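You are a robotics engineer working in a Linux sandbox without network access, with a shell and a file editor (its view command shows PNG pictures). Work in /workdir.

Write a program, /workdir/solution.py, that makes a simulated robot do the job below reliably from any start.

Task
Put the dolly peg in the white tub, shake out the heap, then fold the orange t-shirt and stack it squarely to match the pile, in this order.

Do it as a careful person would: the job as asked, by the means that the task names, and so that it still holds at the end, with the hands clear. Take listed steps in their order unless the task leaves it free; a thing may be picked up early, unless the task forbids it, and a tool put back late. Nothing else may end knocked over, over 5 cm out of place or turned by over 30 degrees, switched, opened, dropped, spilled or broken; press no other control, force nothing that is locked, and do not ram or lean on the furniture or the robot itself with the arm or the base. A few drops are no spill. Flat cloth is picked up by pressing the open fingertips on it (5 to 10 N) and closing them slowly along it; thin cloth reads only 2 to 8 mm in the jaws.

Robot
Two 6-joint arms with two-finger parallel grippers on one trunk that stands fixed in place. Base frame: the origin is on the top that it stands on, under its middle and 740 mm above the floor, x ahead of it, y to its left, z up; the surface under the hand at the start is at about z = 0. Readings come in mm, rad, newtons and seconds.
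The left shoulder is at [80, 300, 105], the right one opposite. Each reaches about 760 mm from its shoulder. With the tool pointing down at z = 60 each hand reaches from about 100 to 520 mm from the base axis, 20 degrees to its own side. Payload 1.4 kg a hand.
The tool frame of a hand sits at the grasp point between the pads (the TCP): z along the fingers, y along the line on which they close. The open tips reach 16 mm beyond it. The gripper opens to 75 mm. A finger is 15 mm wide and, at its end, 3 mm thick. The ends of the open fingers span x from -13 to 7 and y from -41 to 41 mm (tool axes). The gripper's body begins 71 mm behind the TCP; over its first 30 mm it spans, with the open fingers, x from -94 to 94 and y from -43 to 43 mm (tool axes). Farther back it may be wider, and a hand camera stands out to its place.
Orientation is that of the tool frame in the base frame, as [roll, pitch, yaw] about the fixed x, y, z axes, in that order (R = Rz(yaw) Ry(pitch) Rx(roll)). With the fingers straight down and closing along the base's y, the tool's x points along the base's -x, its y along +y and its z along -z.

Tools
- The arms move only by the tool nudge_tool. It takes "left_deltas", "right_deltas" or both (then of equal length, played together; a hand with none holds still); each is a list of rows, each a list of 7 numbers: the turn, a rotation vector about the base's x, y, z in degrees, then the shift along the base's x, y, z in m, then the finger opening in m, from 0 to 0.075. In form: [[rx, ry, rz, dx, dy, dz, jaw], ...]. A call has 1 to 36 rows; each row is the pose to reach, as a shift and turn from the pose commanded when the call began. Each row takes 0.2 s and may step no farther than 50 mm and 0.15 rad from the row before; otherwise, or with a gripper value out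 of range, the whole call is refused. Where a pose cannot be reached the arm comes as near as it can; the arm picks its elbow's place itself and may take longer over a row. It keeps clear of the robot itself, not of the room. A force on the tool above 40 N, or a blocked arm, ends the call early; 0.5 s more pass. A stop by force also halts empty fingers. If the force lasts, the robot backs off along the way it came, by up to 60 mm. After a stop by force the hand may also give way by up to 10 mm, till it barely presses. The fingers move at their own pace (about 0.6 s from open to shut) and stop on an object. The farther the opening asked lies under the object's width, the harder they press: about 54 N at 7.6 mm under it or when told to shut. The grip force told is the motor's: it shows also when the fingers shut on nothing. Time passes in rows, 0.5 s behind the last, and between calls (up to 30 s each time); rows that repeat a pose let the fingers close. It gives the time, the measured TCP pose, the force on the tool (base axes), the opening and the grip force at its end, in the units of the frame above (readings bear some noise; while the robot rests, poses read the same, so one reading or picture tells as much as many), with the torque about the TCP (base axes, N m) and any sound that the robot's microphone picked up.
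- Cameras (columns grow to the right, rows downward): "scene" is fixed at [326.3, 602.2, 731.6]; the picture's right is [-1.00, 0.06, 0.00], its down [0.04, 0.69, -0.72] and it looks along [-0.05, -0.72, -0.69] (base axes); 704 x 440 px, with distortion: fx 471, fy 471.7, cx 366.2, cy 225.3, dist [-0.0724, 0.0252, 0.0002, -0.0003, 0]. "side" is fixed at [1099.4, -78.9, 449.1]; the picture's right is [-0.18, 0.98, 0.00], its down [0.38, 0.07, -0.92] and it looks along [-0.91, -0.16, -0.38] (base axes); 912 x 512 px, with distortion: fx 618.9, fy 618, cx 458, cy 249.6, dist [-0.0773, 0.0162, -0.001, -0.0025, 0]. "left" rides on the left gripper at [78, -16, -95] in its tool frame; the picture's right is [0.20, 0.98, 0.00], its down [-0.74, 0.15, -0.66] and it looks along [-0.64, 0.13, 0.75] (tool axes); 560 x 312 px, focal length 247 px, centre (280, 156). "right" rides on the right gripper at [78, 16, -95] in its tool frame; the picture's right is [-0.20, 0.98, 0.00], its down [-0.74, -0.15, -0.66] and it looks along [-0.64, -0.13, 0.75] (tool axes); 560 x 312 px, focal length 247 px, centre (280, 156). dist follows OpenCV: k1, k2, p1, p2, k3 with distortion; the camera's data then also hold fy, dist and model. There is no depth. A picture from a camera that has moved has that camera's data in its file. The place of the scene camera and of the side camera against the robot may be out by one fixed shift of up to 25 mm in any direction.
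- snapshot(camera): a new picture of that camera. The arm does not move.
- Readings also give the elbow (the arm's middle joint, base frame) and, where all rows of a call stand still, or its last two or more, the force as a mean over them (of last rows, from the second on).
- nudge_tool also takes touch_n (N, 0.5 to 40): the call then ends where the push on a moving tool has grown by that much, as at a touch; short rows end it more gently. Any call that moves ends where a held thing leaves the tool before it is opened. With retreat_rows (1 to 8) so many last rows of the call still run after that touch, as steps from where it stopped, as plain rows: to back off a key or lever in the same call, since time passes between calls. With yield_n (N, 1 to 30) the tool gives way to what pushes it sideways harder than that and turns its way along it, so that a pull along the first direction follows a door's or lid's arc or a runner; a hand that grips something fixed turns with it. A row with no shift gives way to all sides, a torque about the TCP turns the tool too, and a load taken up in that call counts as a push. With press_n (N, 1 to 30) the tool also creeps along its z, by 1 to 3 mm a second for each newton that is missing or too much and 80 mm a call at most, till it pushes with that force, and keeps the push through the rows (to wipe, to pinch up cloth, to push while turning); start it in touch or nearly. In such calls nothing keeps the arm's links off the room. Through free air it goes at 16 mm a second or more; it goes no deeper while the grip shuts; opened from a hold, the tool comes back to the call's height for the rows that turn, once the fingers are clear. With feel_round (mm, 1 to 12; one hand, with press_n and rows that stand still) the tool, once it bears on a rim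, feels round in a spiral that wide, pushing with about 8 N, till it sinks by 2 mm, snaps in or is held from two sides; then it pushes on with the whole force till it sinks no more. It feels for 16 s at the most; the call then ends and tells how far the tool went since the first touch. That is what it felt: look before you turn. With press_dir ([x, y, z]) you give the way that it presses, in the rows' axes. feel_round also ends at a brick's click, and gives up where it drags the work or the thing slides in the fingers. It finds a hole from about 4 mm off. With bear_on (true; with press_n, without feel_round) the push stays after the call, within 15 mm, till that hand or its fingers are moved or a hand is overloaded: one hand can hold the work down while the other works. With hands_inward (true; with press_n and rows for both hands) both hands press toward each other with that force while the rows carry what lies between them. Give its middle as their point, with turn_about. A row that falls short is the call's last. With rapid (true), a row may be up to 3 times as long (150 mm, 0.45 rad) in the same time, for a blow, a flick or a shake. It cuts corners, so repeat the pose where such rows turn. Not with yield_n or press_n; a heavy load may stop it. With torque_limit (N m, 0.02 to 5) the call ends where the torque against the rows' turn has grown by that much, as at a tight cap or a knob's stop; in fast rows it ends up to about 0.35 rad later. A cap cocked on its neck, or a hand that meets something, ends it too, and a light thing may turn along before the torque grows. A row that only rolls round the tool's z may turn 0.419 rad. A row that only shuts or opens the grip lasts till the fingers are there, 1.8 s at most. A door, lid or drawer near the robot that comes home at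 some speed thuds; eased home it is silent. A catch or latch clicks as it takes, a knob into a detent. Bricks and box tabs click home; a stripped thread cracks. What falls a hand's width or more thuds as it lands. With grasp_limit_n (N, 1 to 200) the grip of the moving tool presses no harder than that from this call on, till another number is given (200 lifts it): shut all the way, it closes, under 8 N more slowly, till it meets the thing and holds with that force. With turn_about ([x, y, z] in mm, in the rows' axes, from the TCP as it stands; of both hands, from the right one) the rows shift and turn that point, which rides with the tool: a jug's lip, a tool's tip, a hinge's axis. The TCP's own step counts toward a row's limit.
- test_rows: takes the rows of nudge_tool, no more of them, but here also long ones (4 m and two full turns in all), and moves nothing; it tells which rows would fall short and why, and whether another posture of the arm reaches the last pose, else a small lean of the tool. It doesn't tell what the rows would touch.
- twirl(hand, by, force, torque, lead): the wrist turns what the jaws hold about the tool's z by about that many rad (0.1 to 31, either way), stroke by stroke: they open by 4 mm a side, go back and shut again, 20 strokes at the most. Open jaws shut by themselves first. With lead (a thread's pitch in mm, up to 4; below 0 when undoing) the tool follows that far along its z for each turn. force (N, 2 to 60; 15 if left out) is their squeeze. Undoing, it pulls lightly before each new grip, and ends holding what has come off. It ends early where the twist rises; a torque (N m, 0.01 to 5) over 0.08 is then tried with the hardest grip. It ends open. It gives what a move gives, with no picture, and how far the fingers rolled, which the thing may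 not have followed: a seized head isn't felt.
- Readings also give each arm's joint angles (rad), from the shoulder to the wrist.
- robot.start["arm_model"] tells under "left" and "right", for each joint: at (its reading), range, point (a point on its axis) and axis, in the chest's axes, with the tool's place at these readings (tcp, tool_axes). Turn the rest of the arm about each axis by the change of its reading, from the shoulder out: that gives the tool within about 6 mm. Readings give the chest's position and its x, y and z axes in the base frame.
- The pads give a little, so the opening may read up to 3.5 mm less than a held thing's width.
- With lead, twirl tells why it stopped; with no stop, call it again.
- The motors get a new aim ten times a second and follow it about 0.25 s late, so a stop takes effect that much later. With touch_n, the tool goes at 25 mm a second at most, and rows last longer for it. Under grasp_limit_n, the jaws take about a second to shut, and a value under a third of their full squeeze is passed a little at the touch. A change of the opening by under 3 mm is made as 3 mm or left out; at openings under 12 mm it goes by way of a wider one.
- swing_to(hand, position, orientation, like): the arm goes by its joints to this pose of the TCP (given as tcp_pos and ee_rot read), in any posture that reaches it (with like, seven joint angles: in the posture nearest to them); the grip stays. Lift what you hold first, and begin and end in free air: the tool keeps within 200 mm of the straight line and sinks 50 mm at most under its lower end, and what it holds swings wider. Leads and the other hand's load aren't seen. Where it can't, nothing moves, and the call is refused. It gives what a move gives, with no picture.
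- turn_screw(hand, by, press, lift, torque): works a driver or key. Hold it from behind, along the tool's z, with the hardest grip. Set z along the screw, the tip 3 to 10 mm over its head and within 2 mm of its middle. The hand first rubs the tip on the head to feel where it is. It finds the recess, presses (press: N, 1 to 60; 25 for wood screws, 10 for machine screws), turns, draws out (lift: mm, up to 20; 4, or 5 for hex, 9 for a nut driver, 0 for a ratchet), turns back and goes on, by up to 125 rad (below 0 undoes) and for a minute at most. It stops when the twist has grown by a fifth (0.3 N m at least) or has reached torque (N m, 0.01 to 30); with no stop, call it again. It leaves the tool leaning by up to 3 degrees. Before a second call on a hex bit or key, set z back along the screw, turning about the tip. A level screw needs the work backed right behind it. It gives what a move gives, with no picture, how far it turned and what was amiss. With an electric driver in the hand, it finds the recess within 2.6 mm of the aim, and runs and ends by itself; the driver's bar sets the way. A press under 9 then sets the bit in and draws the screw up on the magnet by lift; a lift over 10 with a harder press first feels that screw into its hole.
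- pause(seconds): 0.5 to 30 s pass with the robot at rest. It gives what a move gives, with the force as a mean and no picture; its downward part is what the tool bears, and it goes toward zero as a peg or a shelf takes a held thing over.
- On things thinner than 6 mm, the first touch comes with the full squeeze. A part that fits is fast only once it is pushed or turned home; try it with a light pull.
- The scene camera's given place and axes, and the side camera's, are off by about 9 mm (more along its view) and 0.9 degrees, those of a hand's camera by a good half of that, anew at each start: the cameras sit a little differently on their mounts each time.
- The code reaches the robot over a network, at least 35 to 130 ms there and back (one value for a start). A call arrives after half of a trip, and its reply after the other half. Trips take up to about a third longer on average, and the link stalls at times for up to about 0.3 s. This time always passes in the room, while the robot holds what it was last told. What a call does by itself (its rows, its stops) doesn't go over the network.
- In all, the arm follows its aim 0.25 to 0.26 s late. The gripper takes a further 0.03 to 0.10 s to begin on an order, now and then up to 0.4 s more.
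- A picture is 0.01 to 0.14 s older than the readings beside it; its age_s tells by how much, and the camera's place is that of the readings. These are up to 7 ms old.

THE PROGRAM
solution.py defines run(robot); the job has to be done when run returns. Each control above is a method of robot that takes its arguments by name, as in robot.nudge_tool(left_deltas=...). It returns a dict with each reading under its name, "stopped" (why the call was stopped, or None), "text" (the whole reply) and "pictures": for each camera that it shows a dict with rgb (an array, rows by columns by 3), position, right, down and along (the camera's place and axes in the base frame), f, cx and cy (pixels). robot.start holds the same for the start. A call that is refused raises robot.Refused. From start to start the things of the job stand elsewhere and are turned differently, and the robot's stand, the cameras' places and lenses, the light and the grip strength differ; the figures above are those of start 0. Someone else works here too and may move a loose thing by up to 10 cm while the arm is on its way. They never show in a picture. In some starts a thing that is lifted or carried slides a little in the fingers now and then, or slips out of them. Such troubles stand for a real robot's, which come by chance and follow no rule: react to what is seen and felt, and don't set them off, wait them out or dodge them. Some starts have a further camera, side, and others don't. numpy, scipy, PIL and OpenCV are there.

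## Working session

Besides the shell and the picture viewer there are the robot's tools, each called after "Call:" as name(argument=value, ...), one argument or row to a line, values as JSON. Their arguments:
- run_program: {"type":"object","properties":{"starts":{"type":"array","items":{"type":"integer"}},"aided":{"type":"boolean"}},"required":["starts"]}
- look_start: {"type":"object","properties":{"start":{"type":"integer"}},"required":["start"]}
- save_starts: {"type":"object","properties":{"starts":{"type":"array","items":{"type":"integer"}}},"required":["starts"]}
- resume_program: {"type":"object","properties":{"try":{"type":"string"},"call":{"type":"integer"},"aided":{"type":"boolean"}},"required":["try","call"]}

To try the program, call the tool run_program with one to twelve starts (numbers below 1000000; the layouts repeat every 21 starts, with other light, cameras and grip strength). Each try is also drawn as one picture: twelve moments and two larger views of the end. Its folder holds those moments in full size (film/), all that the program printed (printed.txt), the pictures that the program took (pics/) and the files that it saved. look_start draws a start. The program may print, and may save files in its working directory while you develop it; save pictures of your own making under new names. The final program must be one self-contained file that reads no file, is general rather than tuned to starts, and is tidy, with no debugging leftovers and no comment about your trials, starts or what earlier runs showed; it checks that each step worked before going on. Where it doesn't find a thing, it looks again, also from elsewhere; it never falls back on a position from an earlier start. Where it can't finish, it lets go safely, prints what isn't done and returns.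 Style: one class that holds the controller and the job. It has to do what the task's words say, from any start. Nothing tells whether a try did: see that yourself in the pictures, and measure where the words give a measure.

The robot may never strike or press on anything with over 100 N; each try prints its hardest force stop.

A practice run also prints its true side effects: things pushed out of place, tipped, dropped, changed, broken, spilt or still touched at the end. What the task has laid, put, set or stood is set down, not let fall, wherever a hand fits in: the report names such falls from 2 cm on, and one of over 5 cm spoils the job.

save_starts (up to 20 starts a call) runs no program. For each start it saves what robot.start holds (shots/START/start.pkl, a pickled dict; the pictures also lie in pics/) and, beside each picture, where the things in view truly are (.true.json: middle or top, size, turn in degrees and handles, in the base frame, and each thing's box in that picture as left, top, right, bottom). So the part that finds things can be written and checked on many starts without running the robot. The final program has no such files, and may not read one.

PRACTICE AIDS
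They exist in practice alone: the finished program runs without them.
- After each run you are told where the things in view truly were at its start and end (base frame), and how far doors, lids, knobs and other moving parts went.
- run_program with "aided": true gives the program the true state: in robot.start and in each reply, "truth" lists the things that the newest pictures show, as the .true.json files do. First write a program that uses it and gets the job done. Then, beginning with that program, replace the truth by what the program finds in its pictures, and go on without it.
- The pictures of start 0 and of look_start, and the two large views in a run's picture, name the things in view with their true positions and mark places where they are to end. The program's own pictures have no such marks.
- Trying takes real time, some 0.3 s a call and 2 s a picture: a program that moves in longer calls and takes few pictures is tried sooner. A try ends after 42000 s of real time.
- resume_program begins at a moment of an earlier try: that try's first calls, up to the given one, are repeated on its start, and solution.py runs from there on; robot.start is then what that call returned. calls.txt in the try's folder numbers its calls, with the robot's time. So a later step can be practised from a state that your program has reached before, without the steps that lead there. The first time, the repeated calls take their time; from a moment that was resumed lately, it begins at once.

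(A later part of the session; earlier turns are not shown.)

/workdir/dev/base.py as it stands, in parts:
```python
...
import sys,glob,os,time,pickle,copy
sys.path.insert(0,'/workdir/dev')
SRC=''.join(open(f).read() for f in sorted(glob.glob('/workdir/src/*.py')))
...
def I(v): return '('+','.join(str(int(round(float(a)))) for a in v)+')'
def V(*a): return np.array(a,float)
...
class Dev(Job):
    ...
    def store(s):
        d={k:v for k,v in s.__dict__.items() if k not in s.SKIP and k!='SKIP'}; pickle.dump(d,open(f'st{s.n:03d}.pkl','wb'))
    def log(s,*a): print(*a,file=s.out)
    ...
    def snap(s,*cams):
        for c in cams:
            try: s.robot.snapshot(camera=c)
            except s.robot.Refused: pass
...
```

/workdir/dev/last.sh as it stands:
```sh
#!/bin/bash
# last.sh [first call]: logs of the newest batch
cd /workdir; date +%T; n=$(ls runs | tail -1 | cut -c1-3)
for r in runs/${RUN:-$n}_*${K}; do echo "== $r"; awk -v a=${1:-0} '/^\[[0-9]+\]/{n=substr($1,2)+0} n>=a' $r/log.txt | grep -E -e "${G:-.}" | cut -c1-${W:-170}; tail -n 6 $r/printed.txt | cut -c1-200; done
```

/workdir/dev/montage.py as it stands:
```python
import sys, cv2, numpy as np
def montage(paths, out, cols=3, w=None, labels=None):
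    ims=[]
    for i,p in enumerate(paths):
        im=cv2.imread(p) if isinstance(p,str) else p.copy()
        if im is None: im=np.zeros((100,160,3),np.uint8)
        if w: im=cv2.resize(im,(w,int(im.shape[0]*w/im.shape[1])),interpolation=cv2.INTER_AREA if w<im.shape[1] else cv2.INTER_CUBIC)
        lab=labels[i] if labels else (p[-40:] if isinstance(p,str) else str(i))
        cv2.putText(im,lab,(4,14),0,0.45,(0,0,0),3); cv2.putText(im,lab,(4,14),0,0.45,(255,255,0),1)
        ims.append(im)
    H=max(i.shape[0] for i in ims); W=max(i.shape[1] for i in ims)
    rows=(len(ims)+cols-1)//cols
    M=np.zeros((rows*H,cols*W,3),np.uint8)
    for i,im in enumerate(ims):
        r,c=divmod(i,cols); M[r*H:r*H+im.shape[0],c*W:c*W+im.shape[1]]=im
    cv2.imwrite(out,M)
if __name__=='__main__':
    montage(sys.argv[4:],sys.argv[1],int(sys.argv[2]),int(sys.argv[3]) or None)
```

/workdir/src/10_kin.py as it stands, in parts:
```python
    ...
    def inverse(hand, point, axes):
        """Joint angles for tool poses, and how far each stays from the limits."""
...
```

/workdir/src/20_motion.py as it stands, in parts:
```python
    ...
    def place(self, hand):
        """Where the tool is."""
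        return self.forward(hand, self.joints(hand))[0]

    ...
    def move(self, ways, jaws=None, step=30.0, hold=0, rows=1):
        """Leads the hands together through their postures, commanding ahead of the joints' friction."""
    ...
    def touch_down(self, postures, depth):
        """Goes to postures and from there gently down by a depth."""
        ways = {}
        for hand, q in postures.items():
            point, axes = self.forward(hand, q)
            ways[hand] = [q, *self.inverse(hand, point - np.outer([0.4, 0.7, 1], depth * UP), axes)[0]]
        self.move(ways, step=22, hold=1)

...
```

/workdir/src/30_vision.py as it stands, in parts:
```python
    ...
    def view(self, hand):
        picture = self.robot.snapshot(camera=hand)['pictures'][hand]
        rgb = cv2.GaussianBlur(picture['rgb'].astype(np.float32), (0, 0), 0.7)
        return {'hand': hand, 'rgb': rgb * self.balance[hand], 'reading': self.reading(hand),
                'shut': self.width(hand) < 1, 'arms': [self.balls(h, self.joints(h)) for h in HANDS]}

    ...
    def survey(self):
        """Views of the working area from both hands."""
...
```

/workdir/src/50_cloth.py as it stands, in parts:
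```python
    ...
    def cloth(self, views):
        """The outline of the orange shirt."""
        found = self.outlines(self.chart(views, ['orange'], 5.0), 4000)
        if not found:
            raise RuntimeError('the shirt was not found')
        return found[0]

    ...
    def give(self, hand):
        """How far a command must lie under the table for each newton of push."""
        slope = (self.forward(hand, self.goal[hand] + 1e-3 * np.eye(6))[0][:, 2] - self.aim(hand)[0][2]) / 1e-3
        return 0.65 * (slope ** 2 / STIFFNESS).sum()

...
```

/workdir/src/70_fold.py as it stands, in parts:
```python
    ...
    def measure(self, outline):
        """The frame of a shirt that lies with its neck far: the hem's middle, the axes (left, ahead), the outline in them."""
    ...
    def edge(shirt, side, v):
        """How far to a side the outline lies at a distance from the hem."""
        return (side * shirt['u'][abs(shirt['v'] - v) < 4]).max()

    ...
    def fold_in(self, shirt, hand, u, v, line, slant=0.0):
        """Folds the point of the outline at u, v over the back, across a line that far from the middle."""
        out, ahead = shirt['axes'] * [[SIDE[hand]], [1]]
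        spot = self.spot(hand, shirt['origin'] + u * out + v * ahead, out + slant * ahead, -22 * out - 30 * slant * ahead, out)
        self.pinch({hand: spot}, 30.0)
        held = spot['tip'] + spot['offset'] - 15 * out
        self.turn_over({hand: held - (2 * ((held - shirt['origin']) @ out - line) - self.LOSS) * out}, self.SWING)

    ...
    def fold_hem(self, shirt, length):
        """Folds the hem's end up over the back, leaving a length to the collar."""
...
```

View /workdir/view/b.png

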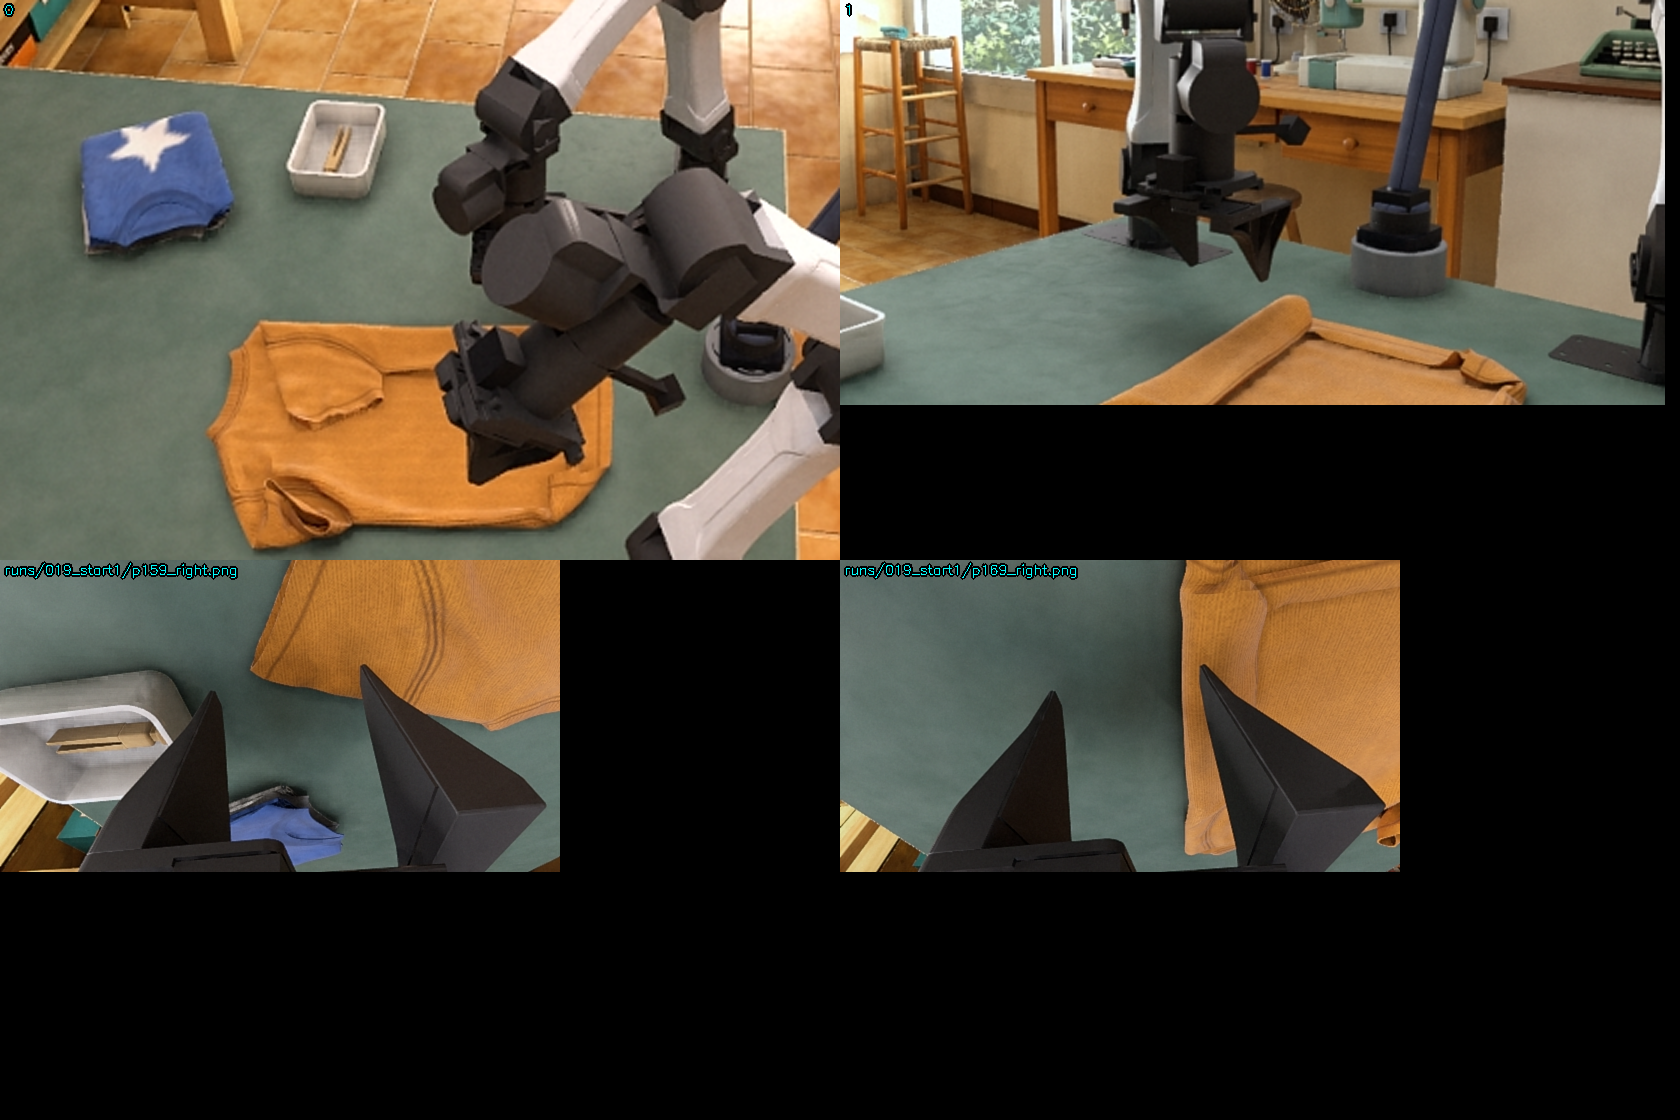

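View /workdir/view/a.png

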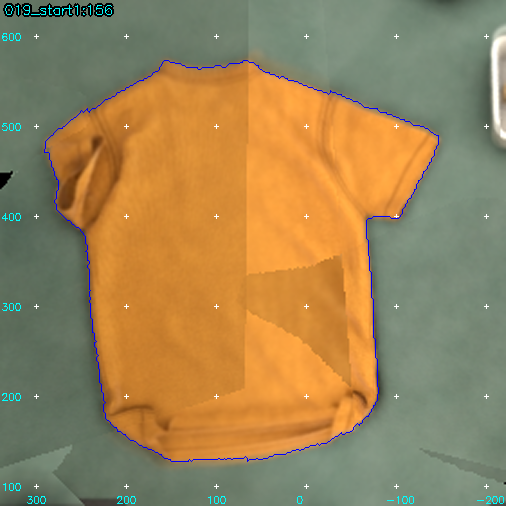

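```bash
cd /workdir; cat > solution.py <<'E'
import sys; sys.path.insert(0,'/workdir/dev')
from base import *
def run(robot):
    j=Dev(robot,('015_start1',150)); j.LOSS=8; j.SWING=0.7
    def look(s=None):
        o=j.cloth(j.survey())
        if s is None: s=j.measure(o)
        else: s['u'],s['v']=s['axes']@(o-s['origin']).T
        j.log('shirt',j.n,I(s['origin']),s['axes'][1],s['width'],s['length'],[(v,I([j.edge(s,k,v) for k in (1,-1)])) for v in (60,150,250,350) if (abs(s['v']-v)<4).any()]); return s
    try:
        s=look()
        for hand,other in (HANDS[::-1],HANDS):
            j.move({other:PARK},step=90)
            u,v=SIDE[hand]*s['u'],s['v']; k=np.where(v>250,u+0.5*v,0).argmax()
            j.fold_in(s,hand,u[k],v[k],92,0.5); s=look(s)
        j.fold_hem(s,226); j.survey(); j.snap('side')
    except RuntimeError as e: print(e); j.snap('scene','side')
    j.store()
E
```

```text
(no output)
```

Call:
resume_program(
  try="015_start1",
  call=150,
  aided=true,
)

```text
start 1: the program ran to its end; ended at 265 s after 61 calls; force stops 0; side effects: none; picture: runs/020_start1/film.png
truly, at the start (base frame, mm): dolly peg middle [451.0, -272.0, 9.0], turned 3.0 degrees; dolly tub top [538.0, -276.0, 4.0], turned 2.0 degrees; orange t-shirt middle [236.0, -197.0, 32.0], its own corners (two of the hem, then the upper outer ends) [[240.0, -276.0, 1.0], [231.0, -204.0, 1.0], [334.0, -148.0, 1.0], [159.0, -252.0, 1.0]], the middle of its top edge [258.0, -113.0, 5.0], 21% lying open; white tub middle [538.0, -276.0, 23.0], turned 2.0 degrees; brass thumb nut middle [500.0, 336.0, -185.0], turned -180.0 degrees; brass thumb nut middle [554.0, 336.0, -185.0], turned -180.0 degrees; fretwork board middle [527.0, 228.0, -190.0],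 turned 180.0 degrees; brass thumb nut middle [608.0, 336.0, -185.0], turned -180.0 degrees; folded blue t-shirt middle [761.0, -186.0, 31.0], turned 28.0 degrees; folded white t-shirt middle [773.0, -184.0, 10.0], turned 25.0 degrees
truly, at the end (base frame, mm): dolly peg middle [543.0, -272.0, 13.0], turned 0.0 degrees; dolly tub top [538.0, -276.0, 4.0], turned 2.0 degrees; orange t-shirt middle [447.0, 103.0, 13.0], its own corners (two of the hem, then the upper outer ends) [[535.0, 28.0, 16.0], [498.0, 201.0, 13.0], [472.0, 124.0, 18.0], [450.0, 128.0, 13.0]], the middle of its top edge [558.0, 98.0, 2.0], 31% lying open; white tub middle [538.0, -276.0, 23.0], turned 2.0 degrees
```

```bash
cd /workdir; dev/last.sh 150 | grep -v survey; r=020_start1; c=($(grep shirt runs/$r/log.txt | awk '{print $2}')); S=1.5 X="(80,640)" Y="(-120,320)" python3 dev/sv.py $r:${c[1]} $r:${c[2]} $r:999; cp view/a.png view/b.png; python3 - <<'E'
import cv2,sys,glob
sys.path.insert(0,'dev')
from montage import montage
a=cv2.imread('view/b.png'); b=cv2.imread(glob.glob('runs/020_start1/p*side.png')[-1])[280:512,250:800]
montage([a,cv2.resize(b,None,fx=1.7,fy=1.7,interpolation=cv2.INTER_CUBIC)],'view/a.png',1)
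E
```

```text
22:20:30
== runs/020_start1
shirt 156 (133,66) [0.99 0.1 ] 307.402025902588 442.9953908697036 [(60, '(153,153)'), (150, '(156,157)'), (250, '(155,199)'), (350, '(184,227)')]
[157]  t=177/6  |l (231,364,336) e(-2,-9,1) F(0,-1,3) w=0.0
[158] pinch<fold_in t=180/9  |r (466,-123,69) e(-6,3,-2) F(-1,0,0) w=75.0
    refind right (490,-146) (-1,-3)
[160] pinch<fold_in t=182/10  |r (467,-128,51) e(-5,0,0) F(-5,-2,0) w=30.1
[161] touch_down<pinch t=183/18  |r (472,-127,20) e(0,1,12) F(6,4,10) w=30.1
[162] press<pinch t=184/24  |r (471,-127,20) e(-1,1,13) F(5,2,10) w=30.1
[163] pinch<fold_in t=186/45  |r (471,-126,20) e(-1,2,13) F(5,3,11) w=1.8
[164] pinch<fold_in t=187/56  |r (476,-124,48) e(4,4,7) F(-5,-2,1) w=1.8
[165] turn_over<fold_in t=191/89  |r (437,124,32) e(1,4,6) F(-3,-7,-1) w=1.5
[166] set_jaws<turn_over t=192/97  |r (438,125,33) e(2,4,6) F(-1,-2,0) w=24.6
[167] turn_over<fold_in t=194/108  |r (437,161,90) e(5,6,-7) F(2,2,-2) w=24.6
shirt 174 (133,66) [0.99 0.1 ] 307.402025902588 442.9953908697036 [(60, '(152,123)'), (150, '(155,115)'), (250, '(153,97)'), (350, '(185,99)')]
[175]  t=202/117  |r (232,-364,341) e(-2,9,5) F(1,2,-2) w=0.0
[176] pinch<fold_in t=205/120  |l (468,266,69) e(-1,0,-2) F(-5,0,-1) w=75.0
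    refind left (482,290) (-7,-5)
[178] pinch<fold_in t=206/126  |l (461,260,42) e(-2,-1,-9) F(5,0,0) w=29.9
[179] touch_down<pinch t=208/142  |l (461,260,16) e(-1,-1,8) F(6,1,10) w=29.9
[180] press<pinch t=208/151  |l (461,260,15) e(-1,-1,11) F(5,0,11) w=29.9
[181] pinch<fold_in t=216/241  |l (462,255,16) e(-1,-6,11) F(5,1,10) w=4.6
[182] pinch<fold_in t=217/253  |l (461,257,45) e(-2,-4,4) F(-3,0,-3) w=2.6
[183] turn_over<fold_in t=220/277  |l (467,139,29) e(-4,-2,2) F(-5,4,-1) w=2.6
[184] set_jaws<turn_over t=220/283  |l (468,140,34) e(-3,-1,6) F(-6,5,-1) w=24.6
[185] turn_over<fold_in t=222/295  |l (471,110,97) e(-4,4,0) F(1,-1,0) w=24.6
shirt 192 (133,66) [0.99 0.1 ] 307.402025902588 442.9953908697036 [(60, '(127,105)'), (150, '(125,116)'), (250, '(117,94)'), (350, '(119,97)')]
[193] pinch<fold_hem t=232/305  |l (157,181,72) e(3,-1,2) F(2,0,2) w=75.0 |r (174,-22,66) e(-1,0,-4) F(0,0,1) w=74.8
    refind left (148,182) (1,-4)
    refind right (142,-24) (2,1)
[196] pinch<fold_hem t=234/310  |l (157,179,49) e(2,1,-1) F(1,1,1) w=39.6 |r (177,-22,48) e(-1,0,-2) F(-2,0,2) w=40.3
[197] touch_down<pinch t=236/322  |l (155,179,16) e(0,1,9) F(-2,4,18) w=39.2 |r (178,-18,23) e(1,3,16) F(-2,-2,17) w=40.0
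[198] press<pinch t=236/328  |l (157,178,18) e(2,0,8) F(0,2,8) w=39.4 |r (179,-18,25) e(2,3,12) F(-3,-2,3) w=40.3
[199] pinch<fold_hem t=248/437  |l (161,176,18) e(6,-3,8) F(0,1,3) w=2.0 |r (181,-18,26) e(4,4,13) F(-2,-1,3) w=7.9
[200] pinch<fold_hem t=249/445  |l (159,178,42) e(4,-1,2) F(1,1,-1) w=2.0 |r (180,-19,39) e(3,2,-1) F(-1,1,-2) w=7.7
[201] turn_over<fold_hem t=254/493  |l (493,212,29) e(1,-1,0) F(-4,0,0) w=2.0 |r (505,14,40) e(-4,1,12) F(-8,-4,0) w=7.7
[202] set_jaws<turn_over t=256/514  |l (493,213,29) e(2,-1,0) F(-5,0,0) w=25.1 |r (505,15,41) e(-4,2,12) F(-5,-3,-2) w=24.6
[203] turn_over<fold_hem t=258/531  |l (525,218,93) e(-2,1,-6) F(1,-1,-1) w=25.1 |r (552,21,99) e(7,5,1) F(1,2,-1) w=24.6
```

View /workdir/view/a.png

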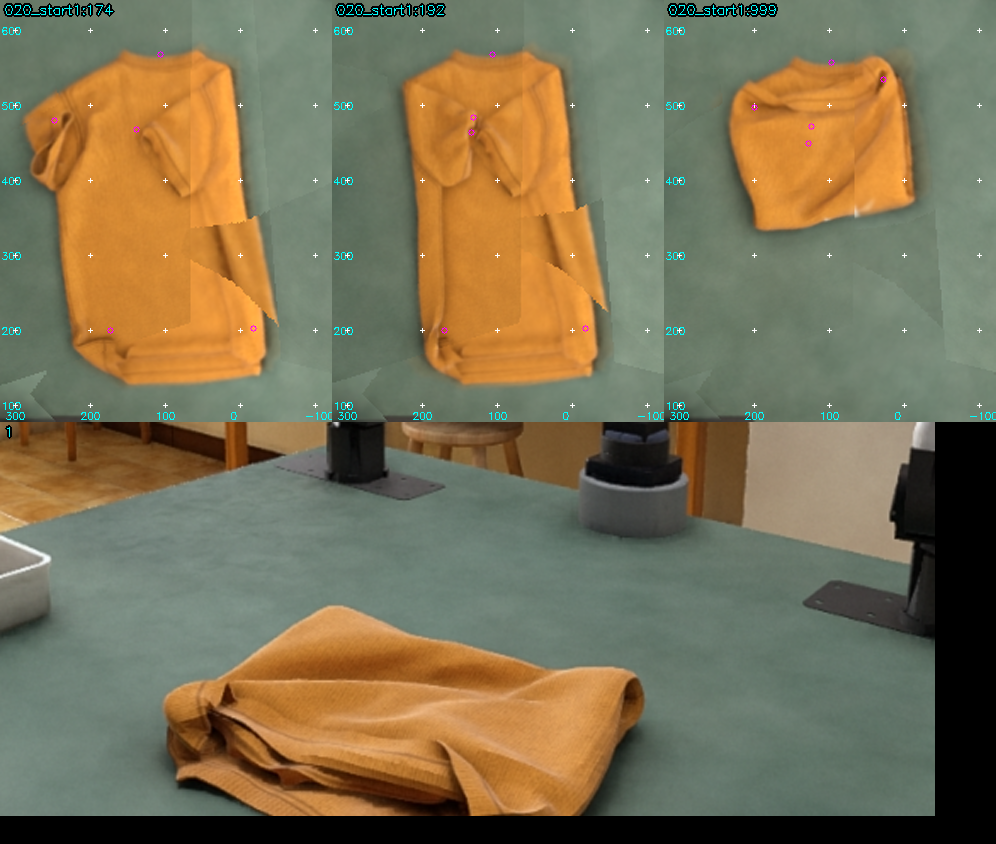

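```bash
cd /workdir; cat runs/018_start1/solution.py; tail -3 runs/020_start1/calls.txt; ls runs/020_start1/st* | tail -1; python3 - <<'E'
import cv2,sys,glob
sys.path.insert(0,'dev')
from montage import montage
fs=sorted(glob.glob('runs/018_start1/p*side.png'))[:4]
montage([cv2.resize(cv2.imread(f)[200:460,250:650],None,fx=2,fy=2,interpolation=cv2.INTER_CUBIC) for f in fs],'view/a.png',2)
E
```

```text
import sys; sys.path.insert(0,'/workdir/dev')
from base import *
def wedge(j,h,edge,inward,lean,force,depth,w=36,sign=-1):
    inward=V(*inward,0); z=inward*np.sin(lean)-UP*np.cos(lean); low=-inward*np.cos(lean)-UP*np.sin(lean)
    R=np.c_[np.cross(sign*low,z),sign*low,z]
    def q(s,up,w):
        q,m=j.inverse(h,V(*edge,up)+s*inward-TIP*z-(w/2+3)*low,R); assert m>0.02,(q,m); return q
    j.move({h:[q(-25,110,w),q(-22,30,w)]},{h:w},step=70,hold=1)
    j.touch_down({h:q(-20,14,w)},22)
    z0=j.place(h)[2]-j.aim(h)[0][2]-8; up=z0-force*j.give(h); j.log('contact',z0,up)
    j.move({h:[q(-20,up,w),q(depth,up,w)]},step=12,hold=1); j.view(h); j.snap('side')
    j.move({h:q(depth,up,0)},{h:0},rows=4,hold=2)
    j.move({h:q(depth,25,0)},hold=1); j.view(h); j.snap('side'); j.log('WIDTH',j.width(h))
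    j.move({h:q(depth,3,0)}); j.move({h:q(depth,3,16)},{h:16},hold=1); j.move({h:[q(-25,3,16),q(-25,110,16)]})
def run(robot):
    j=Dev(robot,('015_start1',150))
    try:
        j.move({'left':PARK},step=90)
        wedge(j,'right',(260,-76),(0,1),0.95,3,30)
        wedge(j,'right',(350,-72),(0,1),1.06,5,30)
    except RuntimeError as e: print(e); j.snap('scene','side')
    j.store()
209 265.0 s snapshot
210 265.1 s snapshot
211 265.2 s snapshot
runs/020_start1/st211.pkl
```

View /workdir/view/a.png

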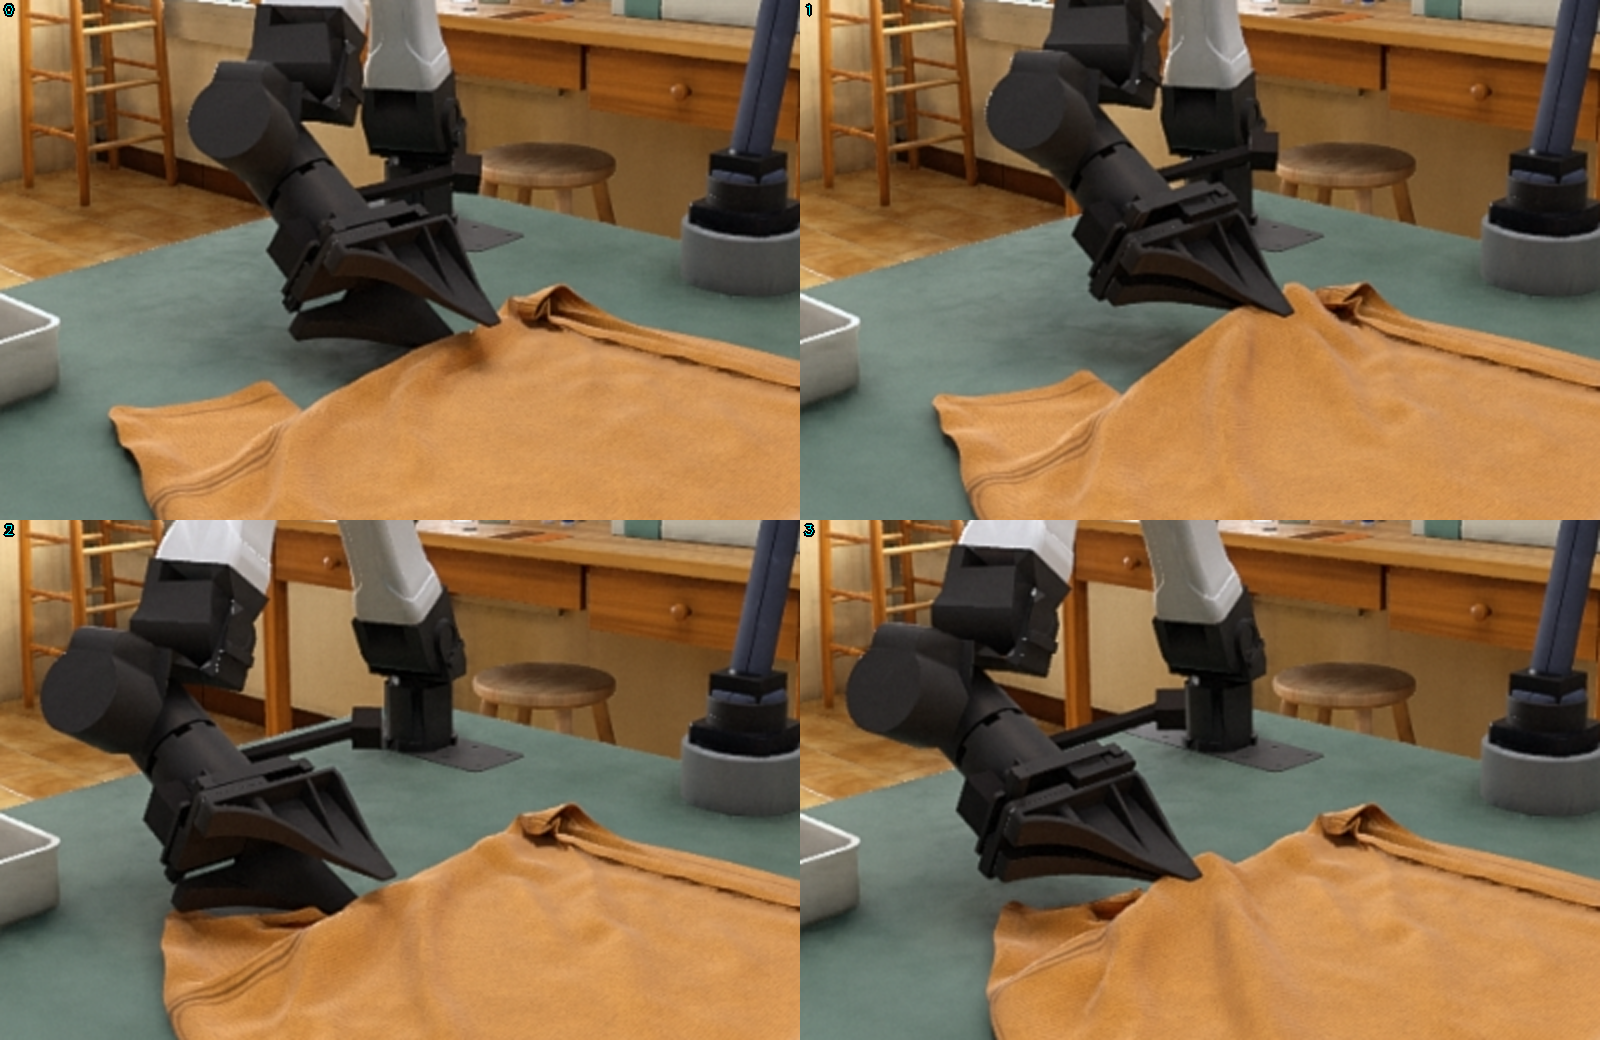

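```bash
cd /workdir; cat > solution.py <<'E'
import sys; sys.path.insert(0,'/workdir/dev')
from base import *
def axes(inward,lean,sign=-1):
    inward=V(*inward,0); z=inward*np.sin(lean)-UP*np.cos(lean); low=-inward*np.cos(lean)-UP*np.sin(lean)
    return np.c_[np.cross(sign*low,z),sign*low,z],low
def run(robot):
    j=Dev(robot,('020_start1',211)); h='right'; edge=V(445,-3); inward=V(-0.06,1); lean=1.05; w=65; depth=55
    def q(s,up,w,lean=lean):
        R,low=axes(inward,lean)
        q,m=j.inverse(h,V(*(edge+s*inward),up)-TIP*R[:,2]-(w/2+3)*low,R); assert m>0.02,(q,m); return q
    try:
        j.move({'left':PARK},step=90)
        j.move({h:[q(-35,110,w),q(-32,30,w)]},{h:w},step=70,hold=1)
        j.touch_down({h:q(-30,14,w)},22)
        z0=j.place(h)[2]-j.aim(h)[0][2]-8; up=z0-3*j.give(h); j.log('contact',z0,up); j.snap('side')
        j.move({h:[q(-30,up,w),q(depth,up,w)]},step=12,hold=1); j.view(h); j.snap('side')
        j.move({h:q(depth,3,0)},{h:0},rows=4,hold=2); j.snap('side')
        j.move({h:q(depth+40,110,0)},hold=1); j.snap('side')
        j.move({h:q(depth+40,230,0)},hold=1); j.snap('side','scene')
        j.move({h:q(depth+40,230,0,1.57)},hold=1); j.snap('side','scene')
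    except RuntimeError as e: print(e); j.snap('scene','side')
    j.store()
E
cat > dev/sides.py <<'E'
"""sides.py run cam x0,x1,y0,y1 scale cols [first]"""
import cv2,sys,glob
sys.path.insert(0,'/workdir/dev')
from montage import montage
run,cam,box,k,cols=sys.argv[1:6]; x0,x1,y0,y1=eval(box); first=int((sys.argv+['0'])[6]); last=int((sys.argv+['9999']*2)[7])
if run=='last': run=sorted(glob.glob('/workdir/runs/*'))[-1].split('/')[-1]
fs=[f for f in sorted(glob.glob(f'/workdir/runs/{run}/p*{cam}.png')) if first<=int(f.split('/')[-1][1:4])<=last]
montage([cv2.resize(cv2.imread(f)[y0:y1,x0:x1],None,fx=float(k),fy=float(k),interpolation=cv2.INTER_CUBIC) for f in fs],'/workdir/view/a.png',int(cols),None,[f[-28:-4] for f in fs])
E
```

```text
(no output)
```

Call:
resume_program(
  try="020_start1",
  call=211,
  aided=true,
)

```text
start 1: the program ran to its end; ended at 282 s after 17 calls; force stops 0; side effects: star tee is still touched; picture: runs/021_start1/film.png
truly, at the start (base frame, mm): dolly peg middle [451.0, -272.0, 9.0], turned 3.0 degrees; dolly tub top [538.0, -276.0, 4.0], turned 2.0 degrees; orange t-shirt middle [236.0, -197.0, 32.0], its own corners (two of the hem, then the upper outer ends) [[240.0, -276.0, 1.0], [231.0, -204.0, 1.0], [334.0, -148.0, 1.0], [159.0, -252.0, 1.0]], the middle of its top edge [258.0, -113.0, 5.0], 21% lying open; white tub middle [538.0, -276.0, 23.0], turned 2.0 degrees; brass thumb nut middle [500.0, 336.0, -185.0], turned -180.0 degrees; brass thumb nut middle [554.0, 336.0, -185.0], turned -180.0 degrees; fretwork board middle [527.0, 228.0, -190.0], turned 180.0 degrees; brass thumb nut middle [608.0, 336.0, -185.0], turned -180.0 degrees; folded blue t-shirt middle [761.0, -186.0, 31.0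], turned 28.0 degrees; folded white t-shirt middle [773.0, -184.0, 10.0], turned 25.0 degrees
truly, at the end (base frame, mm): dolly peg middle [543.0, -272.0, 13.0], turned 0.0 degrees; orange t-shirt middle [447.0, 106.0, 142.0], its own corners (two of the hem, then the upper outer ends) [[520.0, 86.0, 209.0], [502.0, 159.0, 37.0], [479.0, 174.0, 6.0], [454.0, 110.0, 148.0]], the middle of its top edge [541.0, 132.0, 171.0], 15% lying open; white tub middle [538.0, -276.0, 23.0], turned 2.0 degrees; fretwork board middle [527.0, 228.0, -190.0], turned 180.0 degrees; folded blue t-shirt middle [761.0, -186.0, 31.0], turned 28.0 degrees
```

```bash
cd /workdir; dev/last.sh; python3 dev/sides.py last side 280,800,130,512 1 3
```

```text
22:33:54
== runs/021_start1
[212]  t=267/2  |l (233,364,339) e(-1,-9,3) F(0,-2,2) w=0.0
[213]  t=269/4  |r (447,-32,67) e(0,0,-2) F(1,-1,1) w=64.9
[214] touch_down t=271/5  |r (449,-29,40) e(2,0,9) F(1,-4,6) w=64.7
contact 1.2845301520116834 -8.755840822137811
[216]  t=274/26  |r (449,52,42) e(8,-4,12) F(-6,-4,2) w=64.9
[219]  t=276/57  |r (445,41,21) e(3,1,7) F(-2,0,2) w=8.4
[221]  t=277/83  |r (441,79,113) e(1,-1,-8) F(1,0,-2) w=8.4
[223]  t=279/115  |r (440,76,245) e(0,-3,4) F(-7,-4,-4) w=8.4
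[226]  t=281/141  |r (443,77,217) e(3,1,-16) F(6,4,-1) w=8.1
```

View /workdir/view/a.png

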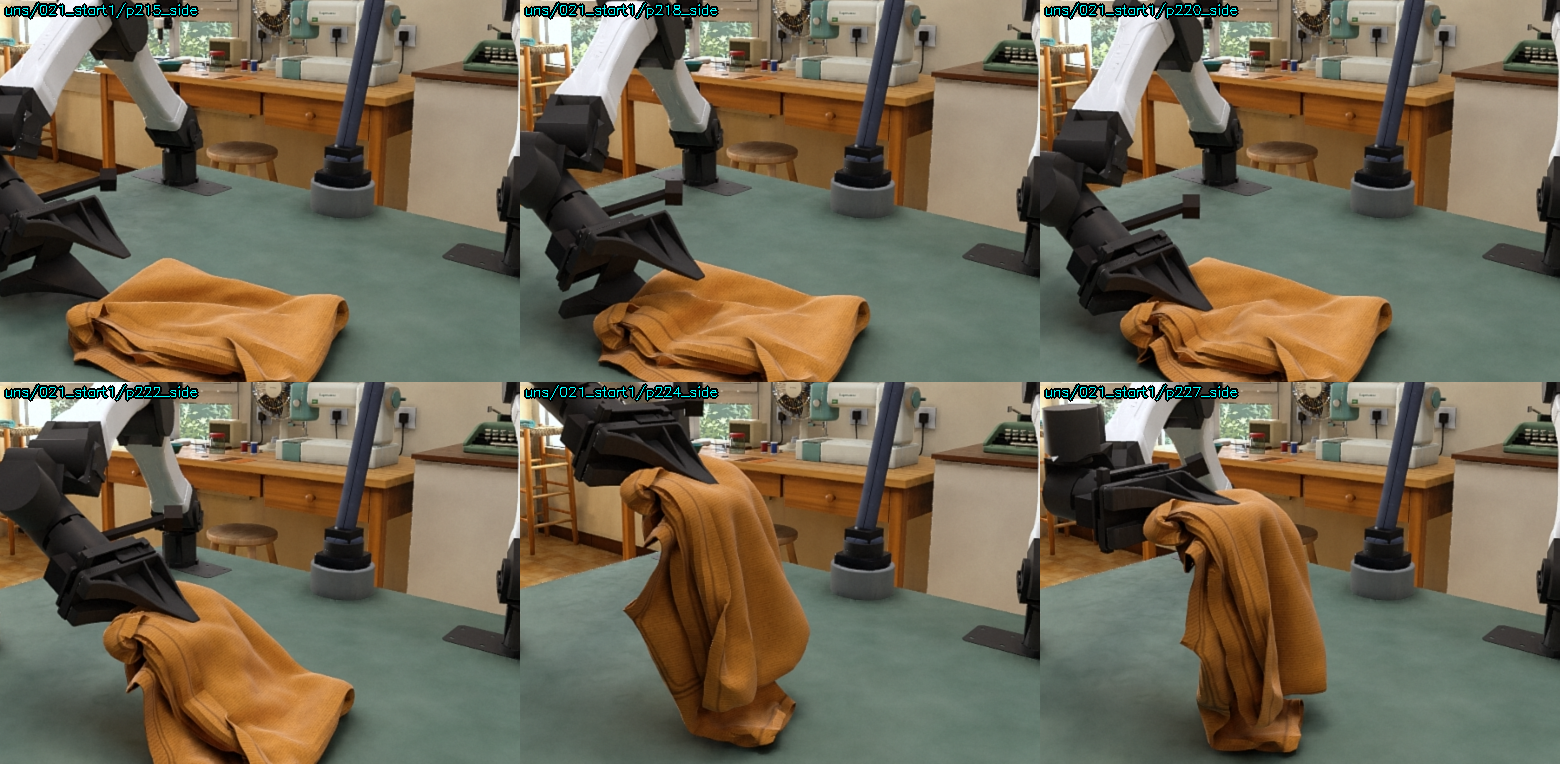

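```bash
cd /workdir; cat runs/015_start1/solution.py; for r in runs/014_* runs/015_*; do echo $r $(ls $r/p*_right.pkl | sed 's/.*p\([0-9]*\)_right.pkl/\1/' | tail -12 | tr '\n' ' '); grep -E "survey" $r/log.txt | cut -c1-12 | tr '\n' ' '; echo; done
```

```text
import sys; sys.path.insert(0,'/workdir/dev')
from base import *
def run(robot):
    j=Dev(robot); k=startno(); j.calibrate()
    j.LAY=((600,430),(590,380),(450,240),(310,110),(220,40),(180,28))
    j.INSET,j.OPENING,j.SCOOP={0:(14,36,0),1:(14,36,0),2:(8,40,1),4:(8,40,1),3:(20,45,0),17:(20,45,0)}[k]
    j.watch('pinch','shake')
    try:
        j.put_peg_in_tub()
        j.shake_out(j.cloth(j.survey()))
        hem=j.find_hem(j.cloth(j.survey())); j.shirt(); j.log('hem',hem)
        if hem is not None:
            j.spread(hem)
            j.survey(); j.shirt()
    except RuntimeError as e: print(e); j.snap('scene','side')
    j.store()
runs/014_start0 028 030 033 041 043 052 054 056 058 061 064 077
[59] survey  [62] survey  
runs/014_start1 026 028 030 033 041 043 052 054 056 058 061 064
[59] survey  [62] survey  
runs/014_start17 026 028 030 033 041 043 051 053 055 057 060 063
[58] survey  [61] survey  
runs/014_start2 056 058 061 065 067 069 071 073 075 078 081 094
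[76] survey  [79] survey  
runs/014_start3 044 046 048 051 060 062 071 073 075 077 080 083
[78] survey  [81] survey  
runs/014_start4 044 046 048 051 059 061 070 072 074 076 079 082
[77] survey  [80] survey  
runs/015_start0 054 056 058 061 064 076 078 106 109 112 132 135
[59] survey  [62] survey  [103] rise<s [104] survey [107] survey [129] rise<s [130] survey [133] survey 
runs/015_start1 072 074 076 079 082 094 096 122 125 128 147 150
[77] survey  [80] survey  [119] rise<s [120] survey [123] survey [144] rise<s [145] survey [148] survey 
runs/015_start17 019 022 024 026 028 030 033 043 045 047 049 052

runs/015_start2 054 056 058 061 064 076 078 103 106 109 128 131
[59] survey  [62] survey  [100] rise<s [101] survey [104] survey [125] rise<s [126] survey [129] survey 
runs/015_start3 054 056 058 061 064 076 078 104 107 110 129 132
[59] survey  [62] survey  [101] rise<s [102] survey [105] survey [126] rise<s [127] survey [130] survey 
runs/015_start4 026 028 030 033 041 043 052 054 056 058 061 064
[59] survey  [62] survey  
```

```bash
cd /workdir; S=1.05 X="(80,720)" Y="(-300,400)" python3 dev/sv.py 015_start0:109 015_start1:125 015_start2:106 015_start3:107 015_start0:135 015_start1:150 015_start2:131 015_start3:132; grep -h own runs/015_start[0-3]/log.txt | cut -c1-120 | sed -n '1,40p'
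```

```text
[35] touch_down<take_peg t=32/31  |r (448,-223,18) e(0,2,10) F(3,1,9) w=36.0
[47] touch_down<put_peg_in_tub t=48/52  |r (560,-262,30) e(3,-3,6) F(3,-1,2) w=16.7
[69] touch_down<pinch t=72/100  |l (327,-144,26) e(0,-1,18) F(2,-6,8) w=35.7
    own (248,-123,2) (254,-198,2) (156,-252,1) (338,-148,28) neck (233,-287,5) open 0.2 top 101.0 box (210,-302,2) (345,
[80] touch_down<pinch t=86/267  |r (288,-171,19) e(-4,0,11) F(-3,0,17) w=35.7
    own (246,-51,2) (310,-66,1) (290,-171,22) (395,45,27) neck (357,-140,6) open 0.22 top 101.0 box (283,-184,31) (410,5
    own (335,189,159) (311,-106,173) (336,-198,430) (356,296,427) neck (339,50,377) open 0.15 top 461.0 box (332,-215,42
    own (502,194,2) (452,-119,2) (217,-122,10) (242,302,5) neck (280,80,9) open 0.69 top 29.0 box (452,-119,2) (502,194,
[114] touch_down<pinch t=126/459  |l (466,172,19) e(-2,1,11) F(6,0,10) w=45.2 |r (440,-83,21) e(-1,1,13) F(2,0,7) w=44.9
    own (505,170,27) (456,-100,20) (216,-126,10) (251,304,5) neck (286,80,8) open 0.66 top 45.0 box (456,-100,20) (505,1
    own (353,198,471) (338,-41,480) (400,-56,127) (403,232,129) neck (348,67,67) open 0.12 top 482.0 box (404,-78,137) (
    own (230,196,15) (185,-14,29) (488,-104,18) (500,282,14) neck (558,49,2) open 0.86 top 32.0 box (484,-128,14) (498,2
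[35] touch_down<take_peg t=32/30  |r (439,-279,16) e(0,0,8) F(1,1,8) w=35.6
[53] touch_down<take_peg t=52/49  |r (431,-210,16) e(-1,-2,8) F(1,1,9) w=35.9
[65] touch_down<put_peg_in_tub t=66/67  |r (532,-277,26) e(2,-1,4) F(1,-1,5) w=15.6
[87] touch_down<pinch t=90/110  |l (340,-158,19) e(1,-3,11) F(1,-3,2) w=36.3
    own (240,-276,1) (234,-203,1) (340,-163,51) (159,-252,1) neck (259,-112,5) open 0.2 top 116.0 box (185,-298,3) (358,
[98] touch_down<pinch t=105/253  |r (208,-227,19) e(-3,-3,11) F(-2,2,17) w=36.1
    own (335,-154,2) (302,-81,2) (370,31,41) (224,-225,29) neck (240,-12,4) open 0.25 top 114.0 box (311,-210,13) (388,3
    own (353,-60,141) (348,223,164) (340,308,435) (344,-202,429) neck (338,59,373) open 0.16 top 456.0 box (339,-204,435
    own (504,-66,5) (479,248,5) (213,298,2) (202,-167,2) neck (275,69,2) open 0.73 top 29.0 box (197,-172,12) (504,-66,5
[130] touch_down<pinch t=144/424  |l (463,216,14) e(2,1,6) F(0,1,3) w=44.9 |r (484,-36,23) e(0,3,15) F(4,4,8) w=44.4
    own (505,-41,20) (479,221,18) (213,298,2) (202,-167,2) neck (275,69,2) open 0.69 top 42.0 box (196,-172,12) (505,-41
    own (350,-35,469) (342,197,470) (406,204,137) (372,-55,109) neck (374,96,53) open 0.13 top 473.0 box (332,-87,109) (
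    own (219,-45,17) (199,175,15) (481,248,34) (501,-139,7) neck (569,108,2) open 0.91 top 41.0 box (203,-76,15) (501,-1
[35] touch_down<take_peg t=31/29  |r (450,-265,18) e(-1,-2,10) F(2,0,10) w=36.4
[47] touch_down<put_peg_in_tub t=45/48  |r (544,-274,24) e(3,-2,5) F(0,-1,2) w=16.0
[69] touch_down<pinch t=68/75  |l (343,-155,31) e(0,-4,23) F(4,-4,9) w=39.8
    own (250,-124,1) (259,-196,1) (156,-252,1) (341,-146,18) neck (232,-287,5) open 0.21 top 110.0 box (210,-301,2) (358
[80] touch_down<pinch t=86/204  |r (303,-260,20) e(-3,-1,12) F(2,-1,16) w=39.8
    own (235,-110,2) (293,-143,1) (293,-256,21) (382,48,22) neck (365,-182,6) open 0.28 top 85.0 box (326,-258,11) (393,
    own (366,202,126) (322,-89,127) (341,-192,425) (364,308,407) neck (357,57,355) open 0.16 top 438.0 box (344,-195,419
    own (497,213,9) (498,-101,2) (210,-176,11) (223,281,14) neck (275,53,6) open 0.72 top 25.0 box (197,-182,8) (498,-10
[111] touch_down<pinch t=129/392  |l (475,187,23) e(0,-3,15) F(5,0,12) w=44.5 |r (489,-75,22) e(1,-1,14) F(5,2,7) w=44.8
    own (497,193,12) (499,-78,23) (214,-181,9) (224,281,14) neck (277,52,6) open 0.69 top 44.0 box (204,-189,12) (499,-7
    own (368,201,453) (345,-38,467) (403,-34,131) (410,235,114) neck (354,74,53) open 0.13 top 470.0 box (368,-85,104) (
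    own (230,208,14) (199,-28,15) (481,-35,21) (508,273,11) neck (559,54,5) open 0.84 top 30.0 box (183,-68,9) (510,-105
[35] touch_down<take_peg t=32/29  |r (449,-226,19) e(-2,-2,11) F(2,0,11) w=36.2
[47] touch_down<put_peg_in_tub t=47/48  |r (558,-235,31) e(4,-1,7) F(4,0,2) w=15.9
[69] touch_down<pinch t=71/99  |l (337,-145,25) e(1,-1,17) F(2,-4,7) w=44.8
```

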